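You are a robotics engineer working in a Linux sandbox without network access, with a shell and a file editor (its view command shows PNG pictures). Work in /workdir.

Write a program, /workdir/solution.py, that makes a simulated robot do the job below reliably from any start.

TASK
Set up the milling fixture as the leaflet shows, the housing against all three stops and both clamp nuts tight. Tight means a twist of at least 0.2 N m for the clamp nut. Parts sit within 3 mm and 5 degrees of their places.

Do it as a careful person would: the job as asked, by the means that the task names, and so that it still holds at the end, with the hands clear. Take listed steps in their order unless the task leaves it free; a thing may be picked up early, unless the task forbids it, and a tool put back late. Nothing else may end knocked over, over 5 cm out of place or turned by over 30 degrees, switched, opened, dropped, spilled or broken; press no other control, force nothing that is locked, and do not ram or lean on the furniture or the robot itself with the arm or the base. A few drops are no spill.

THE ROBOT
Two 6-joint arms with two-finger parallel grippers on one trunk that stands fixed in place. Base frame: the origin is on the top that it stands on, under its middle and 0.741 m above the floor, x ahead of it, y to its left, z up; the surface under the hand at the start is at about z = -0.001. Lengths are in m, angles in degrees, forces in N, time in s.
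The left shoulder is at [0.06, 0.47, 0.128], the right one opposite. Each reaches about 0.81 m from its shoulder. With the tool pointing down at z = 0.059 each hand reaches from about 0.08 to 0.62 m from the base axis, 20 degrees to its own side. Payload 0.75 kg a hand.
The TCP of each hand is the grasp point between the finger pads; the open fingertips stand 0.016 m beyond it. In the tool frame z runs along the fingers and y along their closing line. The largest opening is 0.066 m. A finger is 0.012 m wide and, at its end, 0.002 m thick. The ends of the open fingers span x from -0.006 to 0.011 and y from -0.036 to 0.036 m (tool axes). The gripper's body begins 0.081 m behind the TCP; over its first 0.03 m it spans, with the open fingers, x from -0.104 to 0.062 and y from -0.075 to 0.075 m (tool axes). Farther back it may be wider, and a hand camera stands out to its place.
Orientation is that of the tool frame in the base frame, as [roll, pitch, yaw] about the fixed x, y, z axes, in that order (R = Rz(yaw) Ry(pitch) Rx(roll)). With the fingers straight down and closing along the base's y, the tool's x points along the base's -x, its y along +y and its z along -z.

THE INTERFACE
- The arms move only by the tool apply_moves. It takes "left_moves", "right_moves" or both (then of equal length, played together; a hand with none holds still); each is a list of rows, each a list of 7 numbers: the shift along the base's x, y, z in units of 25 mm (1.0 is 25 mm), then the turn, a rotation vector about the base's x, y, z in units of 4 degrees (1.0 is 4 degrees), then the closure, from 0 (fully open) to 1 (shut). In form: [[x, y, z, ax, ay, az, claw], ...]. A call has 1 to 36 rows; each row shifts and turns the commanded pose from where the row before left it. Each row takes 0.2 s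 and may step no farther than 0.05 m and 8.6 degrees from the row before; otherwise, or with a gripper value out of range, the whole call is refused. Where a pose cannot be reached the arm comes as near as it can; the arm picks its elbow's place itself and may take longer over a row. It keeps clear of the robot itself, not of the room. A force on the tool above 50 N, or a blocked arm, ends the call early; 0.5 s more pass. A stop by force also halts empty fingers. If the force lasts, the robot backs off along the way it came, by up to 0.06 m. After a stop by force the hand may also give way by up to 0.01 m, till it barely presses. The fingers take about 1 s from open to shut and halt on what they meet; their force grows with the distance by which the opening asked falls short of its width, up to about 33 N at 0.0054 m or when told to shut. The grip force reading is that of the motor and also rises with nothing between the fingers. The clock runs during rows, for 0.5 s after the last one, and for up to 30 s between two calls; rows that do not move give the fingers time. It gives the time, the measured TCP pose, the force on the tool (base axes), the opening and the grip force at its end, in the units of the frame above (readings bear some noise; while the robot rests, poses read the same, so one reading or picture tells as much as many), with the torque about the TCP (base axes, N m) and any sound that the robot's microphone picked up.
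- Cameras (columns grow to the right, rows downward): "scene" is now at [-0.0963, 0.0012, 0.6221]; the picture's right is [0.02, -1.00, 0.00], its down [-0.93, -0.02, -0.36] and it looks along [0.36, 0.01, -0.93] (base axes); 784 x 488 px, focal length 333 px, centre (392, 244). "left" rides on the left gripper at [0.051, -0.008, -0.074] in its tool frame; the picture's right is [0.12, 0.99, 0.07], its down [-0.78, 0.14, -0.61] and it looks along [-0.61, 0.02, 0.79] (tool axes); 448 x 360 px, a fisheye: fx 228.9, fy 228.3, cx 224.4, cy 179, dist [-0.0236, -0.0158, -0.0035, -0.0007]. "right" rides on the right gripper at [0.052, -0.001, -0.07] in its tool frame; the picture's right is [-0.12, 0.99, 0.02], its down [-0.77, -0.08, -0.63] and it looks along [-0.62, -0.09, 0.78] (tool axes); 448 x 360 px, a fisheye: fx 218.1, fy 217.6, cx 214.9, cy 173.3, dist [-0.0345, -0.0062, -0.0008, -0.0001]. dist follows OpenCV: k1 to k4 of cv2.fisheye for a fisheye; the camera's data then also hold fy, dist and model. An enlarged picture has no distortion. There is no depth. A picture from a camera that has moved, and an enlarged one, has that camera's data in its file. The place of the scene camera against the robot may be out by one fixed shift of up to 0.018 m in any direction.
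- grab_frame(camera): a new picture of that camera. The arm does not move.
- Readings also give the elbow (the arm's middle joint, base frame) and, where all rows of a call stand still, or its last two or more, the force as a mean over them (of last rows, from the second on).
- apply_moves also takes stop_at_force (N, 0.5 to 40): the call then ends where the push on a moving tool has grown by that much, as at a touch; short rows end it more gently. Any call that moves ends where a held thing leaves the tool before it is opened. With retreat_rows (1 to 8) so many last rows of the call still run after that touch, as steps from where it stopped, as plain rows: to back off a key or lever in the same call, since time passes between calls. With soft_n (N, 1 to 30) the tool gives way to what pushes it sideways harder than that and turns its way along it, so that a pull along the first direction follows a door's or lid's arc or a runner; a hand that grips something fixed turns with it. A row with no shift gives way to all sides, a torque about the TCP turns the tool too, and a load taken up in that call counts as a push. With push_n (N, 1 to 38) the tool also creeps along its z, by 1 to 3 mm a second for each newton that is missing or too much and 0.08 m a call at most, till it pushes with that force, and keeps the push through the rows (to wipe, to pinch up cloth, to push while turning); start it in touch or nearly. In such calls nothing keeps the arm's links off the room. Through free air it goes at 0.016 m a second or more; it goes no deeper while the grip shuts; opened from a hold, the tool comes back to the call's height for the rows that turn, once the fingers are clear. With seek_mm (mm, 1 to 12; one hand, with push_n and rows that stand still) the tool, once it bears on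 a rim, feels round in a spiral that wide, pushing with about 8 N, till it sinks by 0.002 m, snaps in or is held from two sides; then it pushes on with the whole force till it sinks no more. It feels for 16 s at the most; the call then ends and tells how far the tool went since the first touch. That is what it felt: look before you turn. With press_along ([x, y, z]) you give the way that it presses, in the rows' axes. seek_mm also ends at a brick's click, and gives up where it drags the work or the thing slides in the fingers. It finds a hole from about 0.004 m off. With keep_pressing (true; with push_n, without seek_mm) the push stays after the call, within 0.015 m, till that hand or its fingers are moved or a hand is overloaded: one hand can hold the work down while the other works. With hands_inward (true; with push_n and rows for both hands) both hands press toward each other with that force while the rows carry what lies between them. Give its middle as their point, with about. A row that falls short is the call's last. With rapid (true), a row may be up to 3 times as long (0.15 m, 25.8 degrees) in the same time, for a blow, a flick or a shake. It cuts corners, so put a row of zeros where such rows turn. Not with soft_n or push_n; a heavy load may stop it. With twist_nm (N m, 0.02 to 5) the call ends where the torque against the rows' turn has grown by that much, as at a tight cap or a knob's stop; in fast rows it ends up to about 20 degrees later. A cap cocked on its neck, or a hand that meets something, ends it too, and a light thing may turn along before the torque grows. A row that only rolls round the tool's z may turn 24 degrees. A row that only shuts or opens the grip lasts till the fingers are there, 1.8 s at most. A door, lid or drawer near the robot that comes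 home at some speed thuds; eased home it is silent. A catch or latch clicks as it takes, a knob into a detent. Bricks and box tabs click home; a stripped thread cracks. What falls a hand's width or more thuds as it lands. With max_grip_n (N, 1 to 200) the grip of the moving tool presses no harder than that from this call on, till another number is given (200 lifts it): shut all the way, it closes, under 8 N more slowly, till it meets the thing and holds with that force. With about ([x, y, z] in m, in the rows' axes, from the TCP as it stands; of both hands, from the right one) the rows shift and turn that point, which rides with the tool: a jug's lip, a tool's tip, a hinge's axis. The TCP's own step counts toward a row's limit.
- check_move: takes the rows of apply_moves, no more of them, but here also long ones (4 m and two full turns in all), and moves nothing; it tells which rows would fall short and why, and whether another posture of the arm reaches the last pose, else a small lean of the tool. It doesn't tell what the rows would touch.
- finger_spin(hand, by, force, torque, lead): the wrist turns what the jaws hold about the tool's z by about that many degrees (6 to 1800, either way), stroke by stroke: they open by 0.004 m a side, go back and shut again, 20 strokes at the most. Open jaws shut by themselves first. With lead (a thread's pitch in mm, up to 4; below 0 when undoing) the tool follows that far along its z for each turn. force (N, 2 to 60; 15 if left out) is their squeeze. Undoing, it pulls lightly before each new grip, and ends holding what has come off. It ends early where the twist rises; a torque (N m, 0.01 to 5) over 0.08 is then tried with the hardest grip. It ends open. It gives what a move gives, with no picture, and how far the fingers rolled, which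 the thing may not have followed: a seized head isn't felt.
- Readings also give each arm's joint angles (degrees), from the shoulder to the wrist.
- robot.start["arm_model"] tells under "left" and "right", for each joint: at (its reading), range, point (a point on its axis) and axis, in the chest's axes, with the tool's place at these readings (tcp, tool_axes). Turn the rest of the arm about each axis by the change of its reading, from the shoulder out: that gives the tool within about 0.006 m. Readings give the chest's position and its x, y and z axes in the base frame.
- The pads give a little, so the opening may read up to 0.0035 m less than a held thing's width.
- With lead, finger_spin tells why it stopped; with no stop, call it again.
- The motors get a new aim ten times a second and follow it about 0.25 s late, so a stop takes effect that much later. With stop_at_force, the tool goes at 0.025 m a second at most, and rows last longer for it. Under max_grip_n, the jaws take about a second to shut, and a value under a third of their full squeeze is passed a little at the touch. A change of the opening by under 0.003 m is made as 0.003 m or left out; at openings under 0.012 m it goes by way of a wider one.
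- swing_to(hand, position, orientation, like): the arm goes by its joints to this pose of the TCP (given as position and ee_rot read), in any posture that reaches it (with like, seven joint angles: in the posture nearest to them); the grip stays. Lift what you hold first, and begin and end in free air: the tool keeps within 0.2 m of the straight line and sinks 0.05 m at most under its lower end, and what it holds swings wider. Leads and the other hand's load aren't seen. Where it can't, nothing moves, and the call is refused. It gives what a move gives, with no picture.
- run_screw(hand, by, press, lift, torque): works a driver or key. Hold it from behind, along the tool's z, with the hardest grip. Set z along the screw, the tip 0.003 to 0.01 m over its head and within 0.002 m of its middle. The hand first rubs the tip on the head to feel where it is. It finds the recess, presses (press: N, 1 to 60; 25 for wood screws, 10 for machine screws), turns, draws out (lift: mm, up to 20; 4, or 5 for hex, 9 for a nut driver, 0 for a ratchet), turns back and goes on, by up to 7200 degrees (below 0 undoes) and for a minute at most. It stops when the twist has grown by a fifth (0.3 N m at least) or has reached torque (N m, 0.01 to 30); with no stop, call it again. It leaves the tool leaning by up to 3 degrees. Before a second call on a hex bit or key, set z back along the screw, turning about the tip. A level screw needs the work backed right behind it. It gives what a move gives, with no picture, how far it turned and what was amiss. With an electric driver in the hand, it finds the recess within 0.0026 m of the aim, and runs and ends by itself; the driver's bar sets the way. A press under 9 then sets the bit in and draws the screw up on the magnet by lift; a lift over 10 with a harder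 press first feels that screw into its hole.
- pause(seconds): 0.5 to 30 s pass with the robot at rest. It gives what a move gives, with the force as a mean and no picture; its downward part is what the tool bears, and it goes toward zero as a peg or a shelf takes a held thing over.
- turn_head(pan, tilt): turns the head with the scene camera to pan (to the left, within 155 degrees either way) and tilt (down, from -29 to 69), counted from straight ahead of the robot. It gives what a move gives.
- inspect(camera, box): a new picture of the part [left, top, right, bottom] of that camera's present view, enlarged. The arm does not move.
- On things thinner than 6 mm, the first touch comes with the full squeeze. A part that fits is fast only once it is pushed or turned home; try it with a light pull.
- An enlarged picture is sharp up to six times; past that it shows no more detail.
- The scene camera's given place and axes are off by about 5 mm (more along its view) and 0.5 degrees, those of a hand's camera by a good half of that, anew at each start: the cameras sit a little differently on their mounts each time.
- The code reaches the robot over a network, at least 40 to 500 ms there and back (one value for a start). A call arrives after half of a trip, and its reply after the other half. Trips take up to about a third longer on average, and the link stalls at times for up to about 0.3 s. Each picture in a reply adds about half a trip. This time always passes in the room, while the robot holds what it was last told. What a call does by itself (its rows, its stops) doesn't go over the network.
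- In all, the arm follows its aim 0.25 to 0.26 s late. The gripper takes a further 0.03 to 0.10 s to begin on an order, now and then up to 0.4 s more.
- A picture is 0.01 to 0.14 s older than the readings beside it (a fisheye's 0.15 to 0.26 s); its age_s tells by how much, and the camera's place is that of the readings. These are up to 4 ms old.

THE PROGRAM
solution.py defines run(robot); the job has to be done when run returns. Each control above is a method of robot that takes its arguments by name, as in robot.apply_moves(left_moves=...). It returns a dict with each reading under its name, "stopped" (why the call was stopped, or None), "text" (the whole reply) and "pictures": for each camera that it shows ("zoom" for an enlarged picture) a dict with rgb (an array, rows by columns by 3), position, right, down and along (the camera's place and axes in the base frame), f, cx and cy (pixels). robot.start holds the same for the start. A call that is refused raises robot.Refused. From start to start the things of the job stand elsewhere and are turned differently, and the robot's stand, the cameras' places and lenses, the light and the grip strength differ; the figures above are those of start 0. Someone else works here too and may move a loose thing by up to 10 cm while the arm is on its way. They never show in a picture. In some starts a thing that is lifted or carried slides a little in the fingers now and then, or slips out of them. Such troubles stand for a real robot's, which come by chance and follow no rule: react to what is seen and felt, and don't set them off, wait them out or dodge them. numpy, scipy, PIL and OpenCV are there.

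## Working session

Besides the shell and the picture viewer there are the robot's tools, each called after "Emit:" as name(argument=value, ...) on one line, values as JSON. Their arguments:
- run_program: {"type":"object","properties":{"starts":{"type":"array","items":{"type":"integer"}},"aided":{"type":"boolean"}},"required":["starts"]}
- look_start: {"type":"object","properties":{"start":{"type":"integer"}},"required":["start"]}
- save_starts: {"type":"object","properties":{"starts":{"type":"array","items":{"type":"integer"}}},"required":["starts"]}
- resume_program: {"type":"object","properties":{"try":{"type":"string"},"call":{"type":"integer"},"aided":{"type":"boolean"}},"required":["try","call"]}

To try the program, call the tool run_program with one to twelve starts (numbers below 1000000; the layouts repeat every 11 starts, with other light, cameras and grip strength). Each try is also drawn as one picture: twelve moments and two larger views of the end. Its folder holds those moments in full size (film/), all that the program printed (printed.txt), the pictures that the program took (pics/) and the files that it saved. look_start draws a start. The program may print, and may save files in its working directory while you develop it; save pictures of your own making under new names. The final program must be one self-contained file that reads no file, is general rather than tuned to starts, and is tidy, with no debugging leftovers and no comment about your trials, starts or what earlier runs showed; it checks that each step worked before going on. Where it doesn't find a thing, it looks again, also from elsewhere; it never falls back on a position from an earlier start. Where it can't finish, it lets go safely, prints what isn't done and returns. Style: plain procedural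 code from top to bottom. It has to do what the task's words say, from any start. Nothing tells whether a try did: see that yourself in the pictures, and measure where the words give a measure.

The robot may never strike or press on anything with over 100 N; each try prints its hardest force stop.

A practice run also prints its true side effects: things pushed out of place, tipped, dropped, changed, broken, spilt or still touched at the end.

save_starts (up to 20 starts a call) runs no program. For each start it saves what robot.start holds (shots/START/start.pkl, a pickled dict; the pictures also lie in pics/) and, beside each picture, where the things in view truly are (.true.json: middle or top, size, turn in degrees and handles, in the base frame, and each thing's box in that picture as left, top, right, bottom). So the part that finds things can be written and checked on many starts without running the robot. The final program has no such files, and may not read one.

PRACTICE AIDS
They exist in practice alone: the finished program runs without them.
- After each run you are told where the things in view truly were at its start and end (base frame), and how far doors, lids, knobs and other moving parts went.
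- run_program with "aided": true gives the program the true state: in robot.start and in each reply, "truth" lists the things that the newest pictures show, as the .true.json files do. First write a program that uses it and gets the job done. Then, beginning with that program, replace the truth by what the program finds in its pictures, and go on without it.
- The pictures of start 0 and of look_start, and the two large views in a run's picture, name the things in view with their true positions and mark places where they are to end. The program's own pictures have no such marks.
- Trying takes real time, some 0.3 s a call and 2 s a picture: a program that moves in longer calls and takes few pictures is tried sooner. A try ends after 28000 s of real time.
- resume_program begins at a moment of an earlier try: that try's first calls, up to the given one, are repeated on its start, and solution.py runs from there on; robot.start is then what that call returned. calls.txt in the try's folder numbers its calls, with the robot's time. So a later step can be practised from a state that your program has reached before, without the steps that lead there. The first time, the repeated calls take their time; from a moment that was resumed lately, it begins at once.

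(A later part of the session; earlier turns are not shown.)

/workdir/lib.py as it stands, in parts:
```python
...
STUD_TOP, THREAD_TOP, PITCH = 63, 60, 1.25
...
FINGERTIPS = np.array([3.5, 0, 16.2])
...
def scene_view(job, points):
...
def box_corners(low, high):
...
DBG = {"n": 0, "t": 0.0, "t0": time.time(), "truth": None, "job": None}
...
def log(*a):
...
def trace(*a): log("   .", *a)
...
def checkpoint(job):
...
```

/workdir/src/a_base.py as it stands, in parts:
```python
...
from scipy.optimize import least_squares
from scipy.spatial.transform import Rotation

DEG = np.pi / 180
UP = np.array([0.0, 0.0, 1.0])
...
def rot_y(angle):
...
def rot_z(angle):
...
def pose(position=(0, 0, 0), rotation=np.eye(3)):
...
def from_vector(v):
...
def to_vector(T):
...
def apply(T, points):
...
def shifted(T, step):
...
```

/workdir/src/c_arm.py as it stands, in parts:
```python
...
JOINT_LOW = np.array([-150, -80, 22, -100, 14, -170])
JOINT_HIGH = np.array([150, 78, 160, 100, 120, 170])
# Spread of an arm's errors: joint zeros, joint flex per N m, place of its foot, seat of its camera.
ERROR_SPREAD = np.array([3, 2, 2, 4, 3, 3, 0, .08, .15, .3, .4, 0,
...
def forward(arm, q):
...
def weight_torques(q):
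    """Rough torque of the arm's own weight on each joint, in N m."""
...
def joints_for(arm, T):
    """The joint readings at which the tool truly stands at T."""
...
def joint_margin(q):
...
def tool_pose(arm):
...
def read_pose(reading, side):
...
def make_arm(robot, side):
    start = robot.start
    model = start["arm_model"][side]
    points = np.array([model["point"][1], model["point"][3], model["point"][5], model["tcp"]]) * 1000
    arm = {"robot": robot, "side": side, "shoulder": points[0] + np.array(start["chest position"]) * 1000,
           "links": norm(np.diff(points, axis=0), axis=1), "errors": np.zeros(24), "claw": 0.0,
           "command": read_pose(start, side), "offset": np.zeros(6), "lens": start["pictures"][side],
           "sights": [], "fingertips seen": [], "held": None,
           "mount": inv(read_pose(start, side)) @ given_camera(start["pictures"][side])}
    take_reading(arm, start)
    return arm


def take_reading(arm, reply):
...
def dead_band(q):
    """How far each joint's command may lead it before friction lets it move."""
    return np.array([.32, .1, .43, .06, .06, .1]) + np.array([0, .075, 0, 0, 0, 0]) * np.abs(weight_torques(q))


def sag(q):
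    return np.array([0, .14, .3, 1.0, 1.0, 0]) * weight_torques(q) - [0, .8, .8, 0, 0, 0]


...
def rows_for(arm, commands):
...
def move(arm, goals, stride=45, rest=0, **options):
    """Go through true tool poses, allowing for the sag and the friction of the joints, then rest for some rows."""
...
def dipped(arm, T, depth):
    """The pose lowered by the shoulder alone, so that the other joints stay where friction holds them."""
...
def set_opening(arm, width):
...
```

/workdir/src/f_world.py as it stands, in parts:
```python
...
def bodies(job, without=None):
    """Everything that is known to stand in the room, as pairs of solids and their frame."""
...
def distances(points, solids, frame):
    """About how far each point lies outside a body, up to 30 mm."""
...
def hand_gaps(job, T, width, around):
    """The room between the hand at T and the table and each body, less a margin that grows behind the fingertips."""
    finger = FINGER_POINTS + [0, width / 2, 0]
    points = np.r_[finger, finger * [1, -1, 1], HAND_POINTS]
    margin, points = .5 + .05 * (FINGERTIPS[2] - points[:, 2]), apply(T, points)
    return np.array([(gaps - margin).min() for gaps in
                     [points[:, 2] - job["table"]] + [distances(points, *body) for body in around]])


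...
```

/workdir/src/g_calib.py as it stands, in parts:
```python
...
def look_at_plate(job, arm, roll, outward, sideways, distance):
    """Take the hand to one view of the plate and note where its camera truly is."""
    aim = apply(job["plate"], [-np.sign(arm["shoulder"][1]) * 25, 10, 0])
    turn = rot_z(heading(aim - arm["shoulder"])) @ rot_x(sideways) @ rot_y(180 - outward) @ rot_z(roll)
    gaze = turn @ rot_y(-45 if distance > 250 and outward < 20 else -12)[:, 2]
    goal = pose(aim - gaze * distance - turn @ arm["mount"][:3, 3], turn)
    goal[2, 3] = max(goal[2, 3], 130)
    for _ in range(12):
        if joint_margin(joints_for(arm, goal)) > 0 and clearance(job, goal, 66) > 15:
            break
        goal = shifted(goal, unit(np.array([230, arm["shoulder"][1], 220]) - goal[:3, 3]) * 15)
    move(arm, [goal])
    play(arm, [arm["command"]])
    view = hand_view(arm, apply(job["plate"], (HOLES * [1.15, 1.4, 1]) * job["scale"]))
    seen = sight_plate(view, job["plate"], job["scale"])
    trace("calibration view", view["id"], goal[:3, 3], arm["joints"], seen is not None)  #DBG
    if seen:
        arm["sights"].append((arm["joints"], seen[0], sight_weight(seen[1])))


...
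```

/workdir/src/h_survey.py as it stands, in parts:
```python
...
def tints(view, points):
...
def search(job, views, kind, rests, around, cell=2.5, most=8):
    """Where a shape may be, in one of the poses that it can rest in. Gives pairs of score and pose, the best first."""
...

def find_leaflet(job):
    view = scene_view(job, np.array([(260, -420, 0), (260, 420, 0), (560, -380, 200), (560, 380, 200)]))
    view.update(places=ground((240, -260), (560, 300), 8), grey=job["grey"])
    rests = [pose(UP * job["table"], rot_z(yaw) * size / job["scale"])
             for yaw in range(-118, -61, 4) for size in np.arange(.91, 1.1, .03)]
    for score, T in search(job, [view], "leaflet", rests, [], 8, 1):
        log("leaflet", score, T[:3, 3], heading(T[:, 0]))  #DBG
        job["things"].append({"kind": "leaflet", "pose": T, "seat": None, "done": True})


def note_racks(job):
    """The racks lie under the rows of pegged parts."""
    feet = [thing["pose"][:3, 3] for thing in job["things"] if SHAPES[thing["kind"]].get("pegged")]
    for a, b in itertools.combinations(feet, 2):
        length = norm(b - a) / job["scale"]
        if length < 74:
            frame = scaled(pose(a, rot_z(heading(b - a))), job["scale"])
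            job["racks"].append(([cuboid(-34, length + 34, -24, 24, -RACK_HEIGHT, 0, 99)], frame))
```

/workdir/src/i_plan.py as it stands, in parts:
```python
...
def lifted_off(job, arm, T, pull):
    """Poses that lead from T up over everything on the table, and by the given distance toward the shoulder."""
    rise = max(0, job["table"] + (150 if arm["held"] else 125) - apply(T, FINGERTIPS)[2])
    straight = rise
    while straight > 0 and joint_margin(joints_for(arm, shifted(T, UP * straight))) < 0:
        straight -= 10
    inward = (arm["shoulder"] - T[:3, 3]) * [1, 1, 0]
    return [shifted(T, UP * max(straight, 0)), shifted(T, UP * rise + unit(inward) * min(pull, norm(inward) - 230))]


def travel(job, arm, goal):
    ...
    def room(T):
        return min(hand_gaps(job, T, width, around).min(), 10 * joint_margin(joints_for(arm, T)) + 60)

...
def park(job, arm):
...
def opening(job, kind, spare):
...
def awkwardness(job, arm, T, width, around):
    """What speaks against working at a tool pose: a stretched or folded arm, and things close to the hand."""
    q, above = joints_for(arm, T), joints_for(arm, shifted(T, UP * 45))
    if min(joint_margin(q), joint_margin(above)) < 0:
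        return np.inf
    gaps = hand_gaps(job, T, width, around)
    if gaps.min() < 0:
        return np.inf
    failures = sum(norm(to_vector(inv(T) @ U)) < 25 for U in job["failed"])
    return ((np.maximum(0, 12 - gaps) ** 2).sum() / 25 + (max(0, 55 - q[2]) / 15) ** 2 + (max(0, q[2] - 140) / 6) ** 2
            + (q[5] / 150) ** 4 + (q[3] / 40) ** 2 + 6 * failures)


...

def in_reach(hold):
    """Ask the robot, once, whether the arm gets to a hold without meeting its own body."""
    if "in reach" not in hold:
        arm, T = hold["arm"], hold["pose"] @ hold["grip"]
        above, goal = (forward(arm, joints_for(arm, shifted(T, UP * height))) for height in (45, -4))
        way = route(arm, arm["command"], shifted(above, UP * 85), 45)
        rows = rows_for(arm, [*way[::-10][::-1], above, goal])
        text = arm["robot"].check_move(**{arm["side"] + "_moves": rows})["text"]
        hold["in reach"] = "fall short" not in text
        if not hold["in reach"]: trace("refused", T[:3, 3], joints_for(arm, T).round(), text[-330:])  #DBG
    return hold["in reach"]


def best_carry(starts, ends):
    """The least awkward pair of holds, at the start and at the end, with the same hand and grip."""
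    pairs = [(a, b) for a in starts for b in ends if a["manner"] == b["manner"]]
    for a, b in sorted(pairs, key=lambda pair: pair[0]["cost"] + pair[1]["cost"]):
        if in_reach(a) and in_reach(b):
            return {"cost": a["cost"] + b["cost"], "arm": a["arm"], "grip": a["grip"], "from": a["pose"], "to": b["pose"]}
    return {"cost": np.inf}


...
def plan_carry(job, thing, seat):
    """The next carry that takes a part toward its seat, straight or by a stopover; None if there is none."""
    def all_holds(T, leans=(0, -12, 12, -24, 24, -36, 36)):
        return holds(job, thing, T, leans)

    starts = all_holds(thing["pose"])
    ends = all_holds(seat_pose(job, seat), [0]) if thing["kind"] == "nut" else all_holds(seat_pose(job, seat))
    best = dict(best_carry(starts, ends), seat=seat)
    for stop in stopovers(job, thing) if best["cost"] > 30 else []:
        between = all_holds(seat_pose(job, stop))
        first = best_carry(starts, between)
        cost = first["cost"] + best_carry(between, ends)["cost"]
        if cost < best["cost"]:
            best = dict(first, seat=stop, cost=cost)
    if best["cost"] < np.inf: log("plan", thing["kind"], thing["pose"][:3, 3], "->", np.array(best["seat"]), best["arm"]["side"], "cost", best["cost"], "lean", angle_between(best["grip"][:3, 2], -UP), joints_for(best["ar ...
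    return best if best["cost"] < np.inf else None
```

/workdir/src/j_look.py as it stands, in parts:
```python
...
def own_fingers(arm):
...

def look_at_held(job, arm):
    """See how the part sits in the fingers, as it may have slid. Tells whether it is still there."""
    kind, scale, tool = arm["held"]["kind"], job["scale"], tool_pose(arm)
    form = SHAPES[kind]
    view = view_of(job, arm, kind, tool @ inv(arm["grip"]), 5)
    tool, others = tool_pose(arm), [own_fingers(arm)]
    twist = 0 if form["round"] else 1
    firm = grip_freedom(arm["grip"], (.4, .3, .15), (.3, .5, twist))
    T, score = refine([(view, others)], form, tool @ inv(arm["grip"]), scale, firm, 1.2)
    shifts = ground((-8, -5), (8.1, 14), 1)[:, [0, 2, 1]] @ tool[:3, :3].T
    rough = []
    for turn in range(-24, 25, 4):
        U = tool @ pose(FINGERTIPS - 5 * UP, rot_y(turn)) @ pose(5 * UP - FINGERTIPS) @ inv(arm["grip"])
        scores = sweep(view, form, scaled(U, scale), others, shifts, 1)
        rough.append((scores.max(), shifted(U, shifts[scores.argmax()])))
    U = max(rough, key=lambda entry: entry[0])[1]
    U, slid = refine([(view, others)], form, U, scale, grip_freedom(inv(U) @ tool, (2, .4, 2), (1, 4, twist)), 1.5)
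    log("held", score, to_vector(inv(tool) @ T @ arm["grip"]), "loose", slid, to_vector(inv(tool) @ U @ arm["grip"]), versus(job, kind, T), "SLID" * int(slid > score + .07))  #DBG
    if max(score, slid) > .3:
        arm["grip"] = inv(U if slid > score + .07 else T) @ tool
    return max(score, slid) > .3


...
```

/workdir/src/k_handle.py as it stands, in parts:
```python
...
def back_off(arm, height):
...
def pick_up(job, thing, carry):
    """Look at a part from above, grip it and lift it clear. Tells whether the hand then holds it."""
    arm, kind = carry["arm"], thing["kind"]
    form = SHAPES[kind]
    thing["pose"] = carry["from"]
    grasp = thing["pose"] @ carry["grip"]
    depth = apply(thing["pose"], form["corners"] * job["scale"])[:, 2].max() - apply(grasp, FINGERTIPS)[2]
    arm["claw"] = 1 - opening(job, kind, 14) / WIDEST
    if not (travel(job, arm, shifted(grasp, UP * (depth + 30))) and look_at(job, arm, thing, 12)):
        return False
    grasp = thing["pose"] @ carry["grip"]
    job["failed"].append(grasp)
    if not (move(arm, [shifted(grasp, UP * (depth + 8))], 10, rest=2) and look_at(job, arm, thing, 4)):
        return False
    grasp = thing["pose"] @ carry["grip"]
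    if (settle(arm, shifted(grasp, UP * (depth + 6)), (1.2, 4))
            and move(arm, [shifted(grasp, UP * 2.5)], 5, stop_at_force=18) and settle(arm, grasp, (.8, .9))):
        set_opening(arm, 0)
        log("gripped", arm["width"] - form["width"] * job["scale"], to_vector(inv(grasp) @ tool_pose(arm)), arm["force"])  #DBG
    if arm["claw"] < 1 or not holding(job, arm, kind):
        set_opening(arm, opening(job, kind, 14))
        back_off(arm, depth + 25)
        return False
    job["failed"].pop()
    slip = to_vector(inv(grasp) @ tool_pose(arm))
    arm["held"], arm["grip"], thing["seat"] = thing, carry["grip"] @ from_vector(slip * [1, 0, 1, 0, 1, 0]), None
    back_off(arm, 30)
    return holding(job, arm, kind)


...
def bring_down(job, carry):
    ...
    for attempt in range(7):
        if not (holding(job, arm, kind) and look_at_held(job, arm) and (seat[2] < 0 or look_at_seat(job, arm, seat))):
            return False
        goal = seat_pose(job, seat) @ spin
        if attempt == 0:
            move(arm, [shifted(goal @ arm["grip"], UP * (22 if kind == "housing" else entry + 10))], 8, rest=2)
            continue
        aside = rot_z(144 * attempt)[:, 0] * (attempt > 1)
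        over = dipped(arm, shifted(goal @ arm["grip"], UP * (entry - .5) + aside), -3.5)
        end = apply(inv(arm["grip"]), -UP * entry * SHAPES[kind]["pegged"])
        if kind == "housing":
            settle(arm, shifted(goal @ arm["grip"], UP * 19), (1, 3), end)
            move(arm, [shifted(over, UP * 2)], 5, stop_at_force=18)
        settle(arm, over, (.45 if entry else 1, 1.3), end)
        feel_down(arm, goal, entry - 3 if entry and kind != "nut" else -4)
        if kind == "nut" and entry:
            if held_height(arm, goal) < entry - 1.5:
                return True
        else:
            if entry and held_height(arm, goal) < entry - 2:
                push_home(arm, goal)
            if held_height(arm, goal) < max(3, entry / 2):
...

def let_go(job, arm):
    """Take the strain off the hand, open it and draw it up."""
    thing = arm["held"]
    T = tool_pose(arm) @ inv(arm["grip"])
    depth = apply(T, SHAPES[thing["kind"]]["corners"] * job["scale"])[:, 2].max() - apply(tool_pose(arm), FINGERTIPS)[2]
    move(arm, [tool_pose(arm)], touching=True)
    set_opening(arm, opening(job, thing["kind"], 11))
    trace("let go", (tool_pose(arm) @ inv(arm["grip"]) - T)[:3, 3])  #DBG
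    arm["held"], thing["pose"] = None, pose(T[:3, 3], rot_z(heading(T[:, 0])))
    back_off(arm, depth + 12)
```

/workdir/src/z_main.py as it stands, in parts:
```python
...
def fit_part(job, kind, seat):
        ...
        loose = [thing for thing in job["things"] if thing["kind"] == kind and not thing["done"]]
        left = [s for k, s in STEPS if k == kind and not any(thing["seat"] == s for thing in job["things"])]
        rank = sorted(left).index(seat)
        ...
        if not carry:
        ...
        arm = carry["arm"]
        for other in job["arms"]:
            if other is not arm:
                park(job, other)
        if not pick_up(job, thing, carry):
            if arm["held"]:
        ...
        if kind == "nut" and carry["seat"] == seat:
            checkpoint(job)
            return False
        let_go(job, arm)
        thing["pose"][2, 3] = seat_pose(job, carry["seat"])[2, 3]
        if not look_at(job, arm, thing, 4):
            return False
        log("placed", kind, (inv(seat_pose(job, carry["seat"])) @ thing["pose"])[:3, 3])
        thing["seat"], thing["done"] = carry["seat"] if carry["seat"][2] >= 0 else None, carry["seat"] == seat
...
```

```bash
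cd /workdir && python3 - <<'EOF'
def sub(p,*pairs):
    s=open(p).read()
    for a,b in zip(pairs[::2],pairs[1::2]):
        assert s.count(a)==1,(p,a,s.count(a))
        s=s.replace(a,b)
    open(p,'w').write(s)
def redef(p,name,new):
    import re
    s=open(p).read();a=s.index('def %s('%name);m=re.search(r'\n\n\n(?=\S)',s[a:]);b=a+m.start()+1 if m else len(s)
    s=s[:a]+(new.strip('\n')+'\n'+s[b:] if new else s[b+2:])
    open(p,'w').write(s)
import inspect
open('ed.py','w').write('''import re
def sub(p,*pairs):
    s=open(p).read()
    for a,b in zip(pairs[::2],pairs[1::2]):
        assert s.count(a)==1,(p,a,s.count(a))
        s=s.replace(a,b)
    open(p,'w').write(s)
def redef(p,name,new):
    s=open(p).read();a=s.index('def %s('%name);m=re.search(r'\\n\\n\\n(?=\\S)',s[a:]);b=a+m.start()+1 if m else len(s)
    s=s[:a]+(new.strip('\\n')+'\\n'+s[b:] if new else s[b+2:])
    open(p,'w').write(s.rstrip('\\n')+'\\n')
''')
p='src/c_arm.py'
sub(p,'np.array([.32, .1, .43, .06, .06, .1])','np.array([.3, .15, .45, .1, .1, .2])',
'np.array([0, .14, .3, 1.0, 1.0, 0]) * weight_torques(q) - [0, .8, .8, 0, 0, 0]','np.array([0, .15, .12, .45, 1.15, 0]) * weight_torques(q)',
'''           "command": read_pose(start, side), "offset"''','''           "wall": pose((0, -590, 0)), "offset"''',
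'''    take_reading(arm, start)
''','''    take_reading(arm, start)
    arm["command"] = forward(arm, arm["joints"] - sag(arm["joints"]))
''')
redef(p,'joint_margin','''
def leeway(arm, T):
    """Roughly the degrees by which the arm at T stays within its joints' range and its elbow off the wall."""
    q = joints_for(arm, T)
    waist, shoulder = (q + arm["errors"][:6])[:2]
    elbow = arm["shoulder"] + rot_z(waist) @ rot_y(shoulder) @ ELBOW_BACK
    return min((q - JOINT_LOW).min(), (JOINT_HIGH - q).min(), (apply(inv(arm["wall"]), elbow)[1] - 10) / 5)
''')
sub(p,'# Spread of an arm','ELBOW_BACK = np.array([-78, 0, 300])\n# Spread of an arm')
redef(p,'settle','''
def settle(arm, goal, tolerance, point=FINGERTIPS, sunk=99):
    """Correct till a point of the tool is where the goal has it, within a tolerance sideways and one in height.

    It also ends when the point has sunk by the given depth under its goal.
    """
    for attempt in range(10):
        here = tool_pose(arm)
        miss = apply(goal, point) - apply(here, point)
        aside = miss + miss[2] * (apply(dipped(arm, here, 1), point) - apply(here, point))
        high = abs(miss[2]) / tolerance[1]
        if max(norm(aside[:2]) / tolerance[0], high) < 1 + attempt / 12 or miss[2] > sunk:
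            trace("settled", attempt, aside[:2], miss[2], "tilt", to_vector(inv(here) @ goal)[3:])  #DBG
            return True
        turn = to_vector(inv(here) @ goal)[3:]
        turn = from_vector(np.r_[point, turn - np.clip(turn, -.5, .5)]) @ pose(-point)
        step = np.clip(.8 * (miss if high > .5 else aside), -8, 8)
        if attempt == 9 or arm["force"][2] > 12 and step[2] <= 0 or not move(arm, [shifted(here @ turn, step)]):
            log("not settled", attempt, miss, arm["force"])  #DBG
            return False
''')
sub('src/g_calib.py','joint_margin(joints_for(arm, goal)) > 0','leeway(arm, goal) > 0','np.array([230, arm["shoulder"][1], 220])','np.array([250, arm["shoulder"][1] / 2, 200])')
sub('src/f_world.py','''                     [points[:, 2] - job["table"]] + [distances(points, *body) for body in around]])''',
'''                     [points[:, 2] - job["table"], apply(inv(job["arms"][1]["wall"]), points)[:, 1] + 15]
                     + [distances(points, *body) for body in around]])''')
p='src/i_plan.py'
sub(p,'joint_margin(joints_for(arm, shifted(T, UP * straight)))','leeway(arm, shifted(T, UP * straight))',
'and by the given distance toward the shoulder','and by the given distance toward an easy reach',
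'min(pull, norm(inward) - 230)','np.clip(norm(inward) - 290, -pull, pull)',
'10 * joint_margin(joints_for(arm, T)) + 60','10 * leeway(arm, T) + 25',
'''    q, above = joints_for(arm, T), joints_for(arm, shifted(T, UP * 45))
    if min(joint_margin(q), joint_margin(above)) < 0:''','''    if min(leeway(arm, T), leeway(arm, shifted(T, UP * 45))) < 0:''',
'    gaps = hand_gaps(job, T, width, around)\n    if gaps','    q, gaps = joints_for(arm, T), hand_gaps(job, T, width, around)\n    if gaps',
'def best_carry(starts','def best_carry(job, starts','in_reach(a) and in_reach(b)','in_reach(job, a) and in_reach(job, b)',
'best_carry(starts, ends), seat','best_carry(job, starts, ends), seat','best_carry(starts, between)','best_carry(job, starts, between)','best_carry(between, ends)','best_carry(job, between, ends)')
redef(p,'in_reach','''
def make_way(job, arm):
    for other in job["arms"]:
        if other is not arm:
            park(job, other)


def in_reach(job, hold):
    """Ask the robot, once, whether the arm gets to a hold without meeting its own body."""
    if "in reach" not in hold:
        arm, T = hold["arm"], hold["pose"] @ hold["grip"]
        make_way(job, arm)
        high, above, goal = (joints_for(arm, shifted(T, UP * height)) for height in (60, 40, -4))
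        way = [*np.linspace(arm["joints"], high, 5)[1:], above, goal]
        rows = rows_for(arm, [forward(arm, q - sag(q)) for q in way])
        text = arm["robot"].check_move(**{arm["side"] + "_moves": rows})["text"]
        hold["in reach"] = str(len(rows)) not in text.split("(")[0]
        if "short" in text: trace("refused", hold["in reach"], T[:3, 3], joints_for(arm, T).round(), text[26:130])  #DBG
    return hold["in reach"]
''')
p='src/h_survey.py'
sub(p,'def note_racks','''def find_wall(job):
    """A wall stands a little beyond the table's right edge. Gives its frame, with y into the room."""
    view = scene_view(job, box_corners((150, -850, 0), (480, -430, 0)))
    x, y = np.mgrid[190:430:8, -800:-490:3]
    warmth = tints(view, np.c_[x.ravel(), y.ravel(), np.full(x.size, job["table"])])[:, 1:].sum(1).reshape(x.shape)
    edge = y[0, ndimage.gaussian_filter1d(warmth, 3, order=1, mode="nearest").argmax(1)]
    slope, offset = theilslopes(edge, x[:, 0])[:2]
    log("wall", offset, slope, np.median(np.abs(edge - offset - slope * x[:, 0])))  #DBG
    return pose((0, min(offset - 45, -590), 0), rot_z(np.arctan(slope) / DEG))


def note_racks''')
sub('src/a_base.py','import Rotation\n','import Rotation\nfrom scipy.stats import theilslopes\n')
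sub('src/j_look.py','tool, others = tool_pose(arm), [own_fingers(arm)]','tool, others = tool_pose(arm), [own_fingers(arm), *bodies(job)]',
'(2, .4, 2), (1, 4, twist))','(1, .4, 2), (.3, 1, twist))')
p='src/k_handle.py'
sub(p,'''    back_off(arm, 30)
    return''','''    look_at_held(job, arm)
    back_off(arm, 30)
    return''',
'''UP * (entry - .5) + aside), -3.5)''','''UP * (entry - .5) + aside), -5)''',
'''settle(arm, over, (.45 if entry else 1, 1.3), end)''','''settle(arm, over, (.45 if entry else 1, 2.2), end, sunk=7)''',
'''    move(arm, [tool_pose(arm)], touching=True)
    set_opening(arm, opening(job, thing["kind"], 11))
''','''    here = tool_pose(arm)
    if not pressing:
        move(arm, [here], touching=True)
    set_opening(arm, opening(job, thing["kind"], 11))
    if pressing:
        move(arm, [shifted(here, UP * 2)], touching=True)
''','def let_go(job, arm):\n    """Take the strain off the hand, open it and draw it up."""','''def press_to_stops(job, arm):
    """Slide the held housing along its pads to the back stops, then to the side stop."""
    start = tool_pose(arm)
    for step in ((0, 7, -2), (-8, 6, -2), (-8, 9, -2)):
        move(arm, [shifted(start, job["plate"][:3, :3] @ step)], 2, rest=1, touching=True)
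        trace("press", to_vector(inv(job["plate"]) @ tool_pose(arm) @ inv(arm["grip"])), arm["force"])  #DBG


def let_go(job, arm, pressing=False):
    """Open the hand, take the strain off it and draw it up."""''')
p='src/z_main.py'
sub(p,'''    find_leaflet(job)
    for arm in arms:
        for i''','''    arms[1]["wall"] = find_wall(job)
    find_leaflet(job)
    for arm in arms:
        for i''','''        for other in job["arms"]:
            if other is not arm:
                park(job, other)
''','''        make_way(job, arm)
''','''        let_go(job, arm)
''','''        if kind == "housing" and carry["seat"] == seat:
            press_to_stops(job, arm)
        let_go(job, arm, kind == "housing")
''','''            checkpoint(job)
            return False
''','''            checkpoint(job)
            r = job["robot"].finger_spin(hand=arm["side"], by=1800, force=15, torque=.3, lead=PITCH * job["scale"])
            log(r["text"])
            r = job["robot"].finger_spin(hand=arm["side"], by=1800, force=15, torque=.3, lead=PITCH * job["scale"])
            log(r["text"])
            return False
''')
EOF
grep -n joint_margin src/*.py; python3 build.py
```

```text
(no output)
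```

Emit:
run_program(starts=[0,1,2,3,4,5], aided=true)

```text
start 0: the program ran to its end; ended at 946 s after 600 calls; force stops 0; side effects: the hand isn't clear of fixture strap; picture: runs/017_start0/film.png
truly, at the start (base frame, m): fixture plate middle [0.202, 0.007, 0.04], turned -85.0 degrees; rest pad middle [0.136, 0.337, 0.018], turned 147.0 degrees; rest pad middle [0.221, 0.249, 0.018], turned -45.0 degrees; rest pad middle [0.116, 0.243, 0.018], turned 106.0 degrees; stop pin middle [0.217, 0.344, 0.024], turned -6.0 degrees; stop pin middle [0.219, 0.297, 0.024], turned -167.0 degrees; stop pin middle [0.126, 0.29, 0.024], turned 90.0 degrees; heel post middle [0.309, -0.182, 0.032], turned 157.0 degrees; heel post middle [0.312, -0.23, 0.032], turned 26.0 degrees; setting block middle [0.316, -0.297, 0.025], turned 93.0 degrees; bearing housing middle [0.186, -0.215, 0.013], turned -73.0 degrees; strap clamp middle [0.059, -0.222, 0.005], turned -77.0 degrees; strap clamp middle [0.192, -0.346, 0.005], turned -121.0 degrees; clamp nut middle [0.035, 0.28, 0.006], turned -123.0 degrees; clamp nut middle [0.039, 0.124, 0.006], turned -87.0 degrees; leaflet middle [0.437, 0.117, 0.135], turned -96.0 degrees
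truly, at the end (base frame, m): fixture plate middle [0.202, 0.008, 0.04], turned -85.0 degrees; rest pad middle [0.182, 0.043, 0.02], turned 108.0 degrees; rest pad middle [0.216, 0.046, 0.02], turned -24.0 degrees; rest pad middle [0.205, -0.028, 0.02], turned 142.0 degrees; stop pin middle [0.177, 0.064, 0.027], turned -28.0 degrees; stop pin middle [0.236, 0.044, 0.026], turned -133.0 degrees; stop pin middle [0.242, -0.021, 0.026], turned 128.0 degrees; heel post middle [0.193, 0.121, 0.034], turned -167.0 degrees; heel post middle [0.212, -0.105, 0.034], turned 76.0 degrees; setting block middle [0.163, -0.074, 0.027], turned -85.0 degrees; bearing housing middle [0.202, 0.009, 0.046], turned -85.0 degrees; strap clamp middle [0.195, 0.087, 0.066], turned -85.0 degrees; strap clamp middle [0.208, -0.071, 0.038], turned 38.0 degrees; clamp nut middle [0.035, 0.28, 0.006], turned -123.0 degrees; clamp nut middle [0.209, -0.07, 0.083], turned 160.0 degrees; heel block middle [0.311, -0.251, 0.009], turned -88.0 degrees
not done: nut

start 1: the program ran to its end; ended at 640 s after 595 calls; force stops 1, the hardest at 50 N; side effects: fixture nut is still touched; picture: runs/017_start1/film.png
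truly, at the start (base frame, m): fixture plate middle [0.181, 0.053, 0.036], turned -82.0 degrees; rest pad middle [0.174, 0.353, 0.013], turned -122.0 degrees; rest pad middle [0.154, 0.306, 0.013], turned -112.0 degrees; rest pad middle [0.135, 0.258, 0.013], turned 99.0 degrees; stop pin middle [0.288, 0.307, 0.02], turned 177.0 degrees; stop pin middle [0.294, 0.256, 0.02], turned 154.0 degrees; stop pin middle [0.301, 0.205, 0.02], turned 82.0 degrees; heel post middle [0.371, -0.126, 0.028], turned -73.0 degrees; heel post middle [0.369, -0.177, 0.028], turned 25.0 degrees; setting block middle [0.365, -0.249, 0.021], turned 87.0 degrees; bearing housing middle [0.191, -0.263, 0.008], turned -88.0 degrees; strap clamp middle [0.019, -0.117, -0.001], turned -97.0 degrees; strap clamp middle [0.102, -0.295, -0.001], turned -106.0 degrees; clamp nut middle [0.008, 0.314, 0.0], turned -56.0 degrees; clamp nut middle [0.01, 0.173, 0.0], turned -104.0 degrees; heel block middle [0.368, -0.198, 0.003], turned -93.0 degrees
truly, at the end (base frame, m): fixture plate middle [0.181, 0.053, 0.036], turned -82.0 degrees; rest pad middle [0.157, 0.089, 0.015], turned -174.0 degrees; rest pad middle [0.194, 0.094, 0.015], turned -119.0 degrees; rest pad middle [0.186, 0.014, 0.015], turned 122.0 degrees; stop pin middle [0.151, 0.112, 0.022], turned 154.0 degrees; stop pin middle [0.215, 0.093, 0.022], turned -167.0 degrees; stop pin middle [0.224, 0.024, 0.022], turned 117.0 degrees; heel post middle [0.165, 0.173, 0.03], turned -20.0 degrees; heel post middle [0.197, -0.067, 0.03], turned 78.0 degrees; setting block middle [0.143, -0.037, 0.023], turned -82.0 degrees; bearing housing middle [0.181, 0.054, 0.043], turned -82.0 degrees; strap clamp middle [0.169, 0.137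, 0.064], turned -82.0 degrees; strap clamp middle [0.192, -0.03, 0.064], turned 98.0 degrees; clamp nut middle [0.008, 0.314, 0.0], turned -56.0 degrees; clamp nut middle [0.191, -0.029, 0.09], turned -62.0 degrees; heel block middle [0.368, -0.198, 0.003], turned -92.0 degrees
not done: nut

start 2: the program ran to its end; ended at 791 s after 528 calls; force stops 0; side effects: fixture nut is still touched; picture: runs/017_start2/film.png
truly, at the start (base frame, m): fixture plate middle [0.157, 0.0, 0.037], turned -86.0 degrees; rest pad middle [0.2, 0.308, 0.015], turned 26.0 degrees; rest pad middle [0.118, 0.244, 0.015], turned 97.0 degrees; rest pad middle [0.188, 0.262, 0.015], turned -38.0 degrees; stop pin middle [0.114, 0.291, 0.022], turned 68.0 degrees; stop pin middle [0.286, -0.274, 0.022], turned -166.0 degrees; stop pin middle [0.123, 0.197, 0.022], turned -128.0 degrees; heel post middle [0.276, -0.228, 0.029], turned -144.0 degrees; heel post middle [0.213, 0.353, 0.029], turned -76.0 degrees; setting block middle [0.3, -0.339, 0.022], turned 102.0 degrees; bearing housing middle [0.16, -0.278, 0.011], turned -115.0 degrees; strap clamp middle [-0.038, -0.199, 0.002], turned -65.0 degrees; strap clamp middle [0.103, -0.237, 0.002], turned -114.0 degrees; clamp nut middle [0.012, 0.267, 0.004], turned -50.0 degrees; clamp nut middle [0.037, 0.147, 0.004], turned -64.0 degrees; leaflet middle [0.391, 0.052, 0.14], turned -91.0 degrees
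truly, at the end (base frame, m): fixture plate middle [0.157, 0.0, 0.037], turned -86.0 degrees; rest pad middle [0.137, 0.035, 0.017], turned -29.0 degrees; rest pad middle [0.171, 0.037, 0.017], turned -4.0 degrees; stop pin middle [0.133, 0.055, 0.023], turned 60.0 degrees; stop pin middle [0.195, -0.029, 0.023], turned 151.0 degrees; stop pin middle [0.19, 0.035, 0.023], turned -52.0 degrees; heel post middle [0.165, -0.111, 0.031], turned -124.0 degrees; heel post middle [0.148, 0.111, 0.031], turned -132.0 degrees; setting block middle [0.117, -0.08, 0.024], turned -86.0 degrees; bearing housing middle [0.157, 0.001, 0.043], turned -85.0 degrees; strap clamp middle [0.151, 0.078, 0.063], turned -86.0 degrees; strap clamp middle [0.162, -0.078, 0.059], turned 60.0 degrees; clamp nut middle [0.012, 0.267, 0.004], turned -50.0 degrees; clamp nut middle [0.162, -0.077, 0.08], turned -68.0 degrees; leaflet middle [0.391, 0.052, 0.14], turned -91.0 degrees; heel block middle [0.289, -0.294, 0.006], turned -77.0 degrees
not done: nut

start 3: the program ran to its end; ended at 935 s after 610 calls; force stops 1, the hardest at 50 N; side effects: fixture work is still touched; picture: runs/017_start3/film.png
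truly, at the start (base frame, m): fixture plate middle [0.171, -0.028, 0.037], turned -76.0 degrees; rest pad middle [0.182, 0.291, 0.015], turned -152.0 degrees; rest pad middle [0.062, 0.252, 0.015], turned -169.0 degrees; rest pad middle [0.182, 0.242, 0.015], turned -164.0 degrees; stop pin middle [0.072, 0.3, 0.022], turned -143.0 degrees; stop pin middle [0.053, 0.205, 0.022], turned 31.0 degrees; stop pin middle [0.182, 0.194, 0.022], turned 113.0 degrees; heel post middle [0.339, -0.187, 0.029], turned 170.0 degrees; heel post middle [0.348, -0.235, 0.029], turned -97.0 degrees; setting block middle [0.361, -0.302, 0.023], turned 101.0 degrees; bearing housing middle [0.218, -0.258, 0.01], turned -84.0 degrees; strap clamp middle [0.016, -0.238, 0.002], turned -87.0 degrees; strap clamp middle [0.214, -0.432, 0.002], turned -87.0 degrees; clamp nut middle [0.081, 0.139, 0.003], turned -111.0 degrees; clamp nut middle [-0.045, 0.083, 0.003], turned -42.0 degrees; leaflet middle [0.394, 0.109, 0.124], turned -77.0 degrees
truly, at the end (base frame, m): fixture plate middle [0.171, -0.028, 0.037], turned -76.0 degrees; rest pad middle [0.145, 0.004, 0.017], turned 163.0 degrees; rest pad middle [0.179, 0.012, 0.017], turned -155.0 degrees; rest pad middle [0.18, -0.064, 0.017], turned -165.0 degrees; stop pin middle [0.137, 0.024, 0.024], turned -132.0 degrees; stop pin middle [0.199, 0.013, 0.024], turned 138.0 degrees; stop pin middle [0.215, -0.051, 0.024], turned 70.0 degrees; heel post middle [0.143, 0.083, 0.031], turned -133.0 degrees; heel post middle [0.198, -0.14, 0.031], turned -21.0 degrees; setting block middle [0.145, -0.117, 0.024], turned -76.0 degrees; bearing housing middle [0.172, -0.027, 0.043], turned -76.0 degrees; strap clamp middle [0.152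, 0.05, 0.064], turned -76.0 degrees; strap clamp middle [0.191, -0.106, 0.046], turned 160.0 degrees; clamp nut middle [0.081, 0.139, 0.003], turned -111.0 degrees; clamp nut middle [0.19, -0.106, 0.081], turned 145.0 degrees; heel block middle [0.35, -0.255, 0.005], turned -78.0 degrees
not done: nut

start 4: the program ran to its end; ended at 766 s after 586 calls; force stops 0; side effects: fixture nut is still touched; picture: runs/017_start4/film.png
truly, at the start (base frame, m): fixture plate middle [0.201, 0.024, 0.039], turned -89.0 degrees; rest pad middle [0.166, 0.323, 0.017], turned 16.0 degrees; rest pad middle [0.169, 0.277, 0.017], turned -39.0 degrees; rest pad middle [0.172, 0.23, 0.017], turned 39.0 degrees; stop pin middle [0.306, -0.14, 0.024], turned -2.0 degrees; stop pin middle [0.306, -0.186, 0.024], turned -20.0 degrees; stop pin middle [0.302, 0.335, 0.024], turned 51.0 degrees; heel post middle [0.301, 0.242, 0.031], turned 88.0 degrees; heel post middle [0.302, 0.288, 0.031], turned 37.0 degrees; setting block middle [0.307, -0.252, 0.025], turned 90.0 degrees; bearing housing middle [0.186, -0.242, 0.013], turned -59.0 degrees; strap clamp middle [0.009, -0.196, 0.005], turned -84.0 degrees; strap clamp middle [0.085, -0.224, 0.005], turned -98.0 degrees; clamp nut middle [0.033, 0.267, 0.006], turned -80.0 degrees; clamp nut middle [0.027, 0.173, 0.006], turned -53.0 degrees; leaflet middle [0.493, 0.078, 0.133], turned -96.0 degrees
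truly, at the end (base frame, m): fixture plate middle [0.201, 0.024, 0.039], turned -89.0 degrees; rest pad middle [0.184, 0.059, 0.019], turned -28.0 degrees; rest pad middle [0.218, 0.059, 0.019], turned -46.0 degrees; rest pad middle [0.202, -0.012, 0.019], turned 54.0 degrees; stop pin middle [0.236, 0.056, 0.026], turned -106.0 degrees; stop pin middle [0.238, -0.007, 0.026], turned -13.0 degrees; stop pin middle [0.181, 0.08, 0.026], turned 35.0 degrees; heel post middle [0.203, -0.086, 0.033], turned 34.0 degrees; heel post middle [0.199, 0.134, 0.033], turned -6.0 degrees; setting block middle [0.158, -0.053, 0.026], turned -89.0 degrees; bearing housing middle [0.202, 0.025, 0.045], turned -89.0 degrees; strap clamp middle [0.2, 0.101, 0.064], turned -88.0 degrees; strap clamp middle [0.203, -0.053, 0.061], turned 129.0 degrees; clamp nut middle [0.033, 0.267, 0.006], turned -80.0 degrees; clamp nut middle [0.203, -0.053, 0.081], turned 26.0 degrees; heel block middle [0.303, -0.212, 0.008], turned -90.0 degrees
not done: nut

start 5: the program ran to its end; ended at 308 s after 247 calls; force stops 0; side effects: the hand isn't clear of fixture stop; picture: runs/017_start5/film.png
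truly, at the start (base frame, m): fixture plate middle [0.208, -0.028, 0.038], turned -97.0 degrees; rest pad middle [0.153, 0.321, 0.015], turned -121.0 degrees; rest pad middle [0.142, 0.272, 0.015], turned -80.0 degrees; rest pad middle [0.262, 0.216, 0.015], turned 58.0 degrees; stop pin middle [0.277, -0.341, 0.022], turned -153.0 degrees; stop pin middle [0.13, 0.224, 0.022], turned 52.0 degrees; stop pin middle [0.281, 0.262, 0.022], turned 78.0 degrees; heel post middle [0.277, -0.291, 0.03], turned -85.0 degrees; heel post middle [0.3, 0.308, 0.03], turned -107.0 degrees; setting block middle [0.275, -0.411, 0.023], turned 89.0 degrees; bearing housing middle [0.174, -0.275, 0.01], turned -81.0 degrees; strap clamp middle [0.033, -0.188, 0.001], turned -84.0 degrees; strap clamp middle [-0.006, -0.31, 0.001], turned -73.0 degrees; clamp nut middle [-0.009, 0.277, 0.003], turned -89.0 degrees; clamp nut middle [0.059, 0.222, 0.003], turned -87.0 degrees; leaflet middle [0.468, 0.059, 0.121], turned -91.0 degrees
truly, at the end (base frame, m): fixture plate middle [0.208, -0.028, 0.038], turned -97.0 degrees; rest pad middle [0.195, 0.012, 0.017], turned -173.0 degrees; rest pad middle [0.23, 0.008, 0.017], turned -87.0 degrees; rest pad middle [0.203, -0.065, 0.017], turned 97.0 degrees; stop pin middle [0.237, -0.069, 0.031], turned -176.0 degrees; stop pin middle [0.25, 0.001, 0.024], turned 136.0 degrees; stop pin middle [0.279, 0.263, 0.022], turned 77.0 degrees; heel post middle [0.277, -0.291, 0.03], turned -85.0 degrees; heel post middle [0.299, 0.309, 0.03], turned -108.0 degrees; setting block middle [0.275, -0.411, 0.023], turned 89.0 degrees; bearing housing middle [0.174, -0.275, 0.01], turned -81.0 degrees; strap clamp middle [0.033, -0.188, 0.001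], turned -84.0 degrees; strap clamp middle [-0.006, -0.31, 0.001], turned -73.0 degrees; clamp nut middle [-0.009, 0.277, 0.003], turned -89.0 degrees; clamp nut middle [0.059, 0.222, 0.003], turned -87.0 degrees; leaflet middle [0.468, 0.059, 0.121], turned -91.0 degrees
not done: stop pin
```

```bash
cd /workdir && for s in 0 1 2 4; do echo "== $s"; tac runs/017_start$s/log.txt | awk '{print} /\] plate /{exit}' | tac | grep -v "^left\|^right\|^chest\|^head" | cut -c1-420; done; echo; tail -22 runs/017_start5/log.txt | cut -c1-200
```

```text
== 0
[591 793s] plate 0.75 [-0.24  0.02 -0.07] -0.00 z -0.31
[596 800s]    . settled 5 [ 0.22 -0.05] 0.60 tilt [ 0.16 -0.04  0.13]
[597 802s]    . feel [-0.3   1.07  6.52] 0.99 [-1.5 -4.4  0.2]
[598 803s]    . feel [-0.43  1.04  6.42] 3.92 [-2. -3.  7.]
[598 803s] checkpoint 598
[599 884s] t: 883.8
fingers rolled: 540.0
strokes: 6
[600 946s] t: 946.2
fingers rolled: 360.0
strokes: 3
[600 946s] END real 1048.80
== 1
[588 632s] plate 0.69 [ 0.41 -0.11  0.15] 0.06 z -0.68
[592 636s]    . settled 4 [0.26 0.47] 0.09 tilt [0.08 0.42 0.21]
[593 637s]    . feel [-0.48  0.63  7.94] 1.26 [-0.9  4.1  2.7]
[594 638s]    . feel [-0.57  0.64  7.97] 4.27 [0.3 0.8 6.3]
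[594 638s] MISSED 6 7.97
[595 640s] END real 752.34
== 2
[517 700s] plate 0.80 [0.34 0.12 0.1 ] 0.07 z 0.15
[522 706s] RESYNC [-0.14  0.97 -3.45 -0.03  2.57 -0.15]
[522 706s]    . settled 5 [ 0.43 -0.4 ] 0.11 tilt [-0.14 -0.35 -0.41]
[523 707s]    . feel [-0.96  0.42  7.46] 1.55 [-0.8  4.9 -1.7]
[524 708s]    . feel [-0.48 -1.15  5.02] 2.11 [  3.2 -13.6   1.1]
[525 710s]    . feel [-0.57 -1.01  5.  ] 5.08 [ 0.8 -1.9 -5.4]
[526 712s]    . feel [-0.81 -0.82  4.85] 7.93 [ 1.3 -5.   6.3]
[526 712s] checkpoint 526
[527 763s] t: 762.9
fingers rolled: 325.0
strokes: 7
stopped: the arm has no room for the strokes
[528 791s] t: 790.7
fingers rolled: 14.0
strokes: 3
stopped: the arm has no room for the strokes
[528 791s] END real 886.19
== 4
[578 627s] plate 0.77 [ 0.06 -0.04  0.  ] -0.00 z -0.13
[580 629s] RESYNC [ 0.03 -1.47  3.57 -0.17 -2.45  0.12]
[581 630s]    . settled 3 [-0.23  0.37] 1.54 tilt [-0.42  0.43  0.51]
[582 631s]    . feel [-0.49  0.38  5.06] 0.68 [-0.2  2.9  1.3]
[583 632s]    . feel [-0.49  0.27  4.98] 3.60 [-1.5  2.1  4.4]
[584 633s]    . feel [-0.5   0.3   4.98] 6.59 [-2.   8.2  5.6]
[584 633s] checkpoint 584
[585 693s] t: 693.3
fingers rolled: 441.0
strokes: 7
[586 766s] t: 765.5
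fingers rolled: 196.0
strokes: 5
stopped: the arm has no room for the strokes
[586 766s] END real 947.87

[205 254s]    . home [ 0.01 -0.8  -0.02] [-0.4  0.4 10.4]
[207 257s]    . let go [-0.1 -0.1  0. ]
[210 260s] look stop pin 0.68 [ 0.2   0.11 -0.06] 0.00 TRUE[ 1.4  1.8 -0.3] tilt 0/0.0
[210 260s] placed stop pin [ 0.67  0.3  -0.06]
[210 260s] checkpoint 210
[214 269s] plan stop pin [ 272.87 -344.26   15.63] -> [34. 38.  0.  0.] right cost 2.45 lean 0.00 [ 30.   4. 126.   3.  48. -28.] [65. 35. 82.  3. 61. 29.]
[217 274s] look stop pin 0.62 [-0.94  1.07  0.04] 0.00 TRUE[ 5.1  2.2 -0.2] tilt 0/0.0
[219 276s] look stop pin 0.59 [0.14 0.18 0.  ] 0.00 TRUE[ 4.9  2.  -0.2] tilt 0/0.0
[219 276s]    . settled 0 [ 0.73 -0.29] -0.79 tilt [ 0.08 -0.13  0.74]
[223 281s]    . settled 3 [0.62 0.33] 0.68 tilt [ 0.29 -0.72  0.13]
[224 282s] gripped -1.25 [ 0.68  0.3   0.62 -0.29  0.72 -0.13] [-1.3 -0.9  0.9]
[225 282s] held 0.46 [-0.03 -0.15 -0.    0.01 -0.12  0.  ] loose 0.52 [-0.96 -0.06  2.06  0.01  0.01  0.  ] TRUE[ 3.9  1.9 -0.3] tilt 0/0.4 
[230 290s] held 0.47 [ 0.04 -0.03  0.   -0.02 -0.07  0.  ] loose 0.54 [-0.21 -0.01  1.09 -0.01 -0.3   0.  ] TRUE[1.3 2.  0. ] tilt 0/0.4 
[231 290s] plate 0.76 [-0.32 -0.24 -0.18] -0.17 z 0.06
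[233 293s] held 0.45 [ 0.02 -0.03  0.    0.01 -0.04 -0.  ] loose 0.55 [-10.03   0.04  12.48  -0.01  19.94  -0.  ] TRUE[ 2.1  1.9 -0.1] tilt 0/0.3 SLID
[234 293s] plate 0.75 [0.06 0.08 0.16] 0.06 z 0.23
[240 300s]    . settled 6 [-0.29  0.48] 1.32 tilt [-0.64 -0.43 -0.59]
[241 301s]    . feel [-0.06 -0.7   8.7 ] -0.43 [-0.8 -3.4 -0.3]
[242 302s]    . home [1.85 1.24 0.47] [ 1.1 -0.2  2. ]
[244 304s]    . let go [-0.36 -0.99 -1.67]
[247 308s] look stop pin 0.33 [-4.61 -4.01  0.01] 0.00 TRUE[0.2 1.5 6.7] tilt 20/0.0
[247 308s] END real 266.27
```

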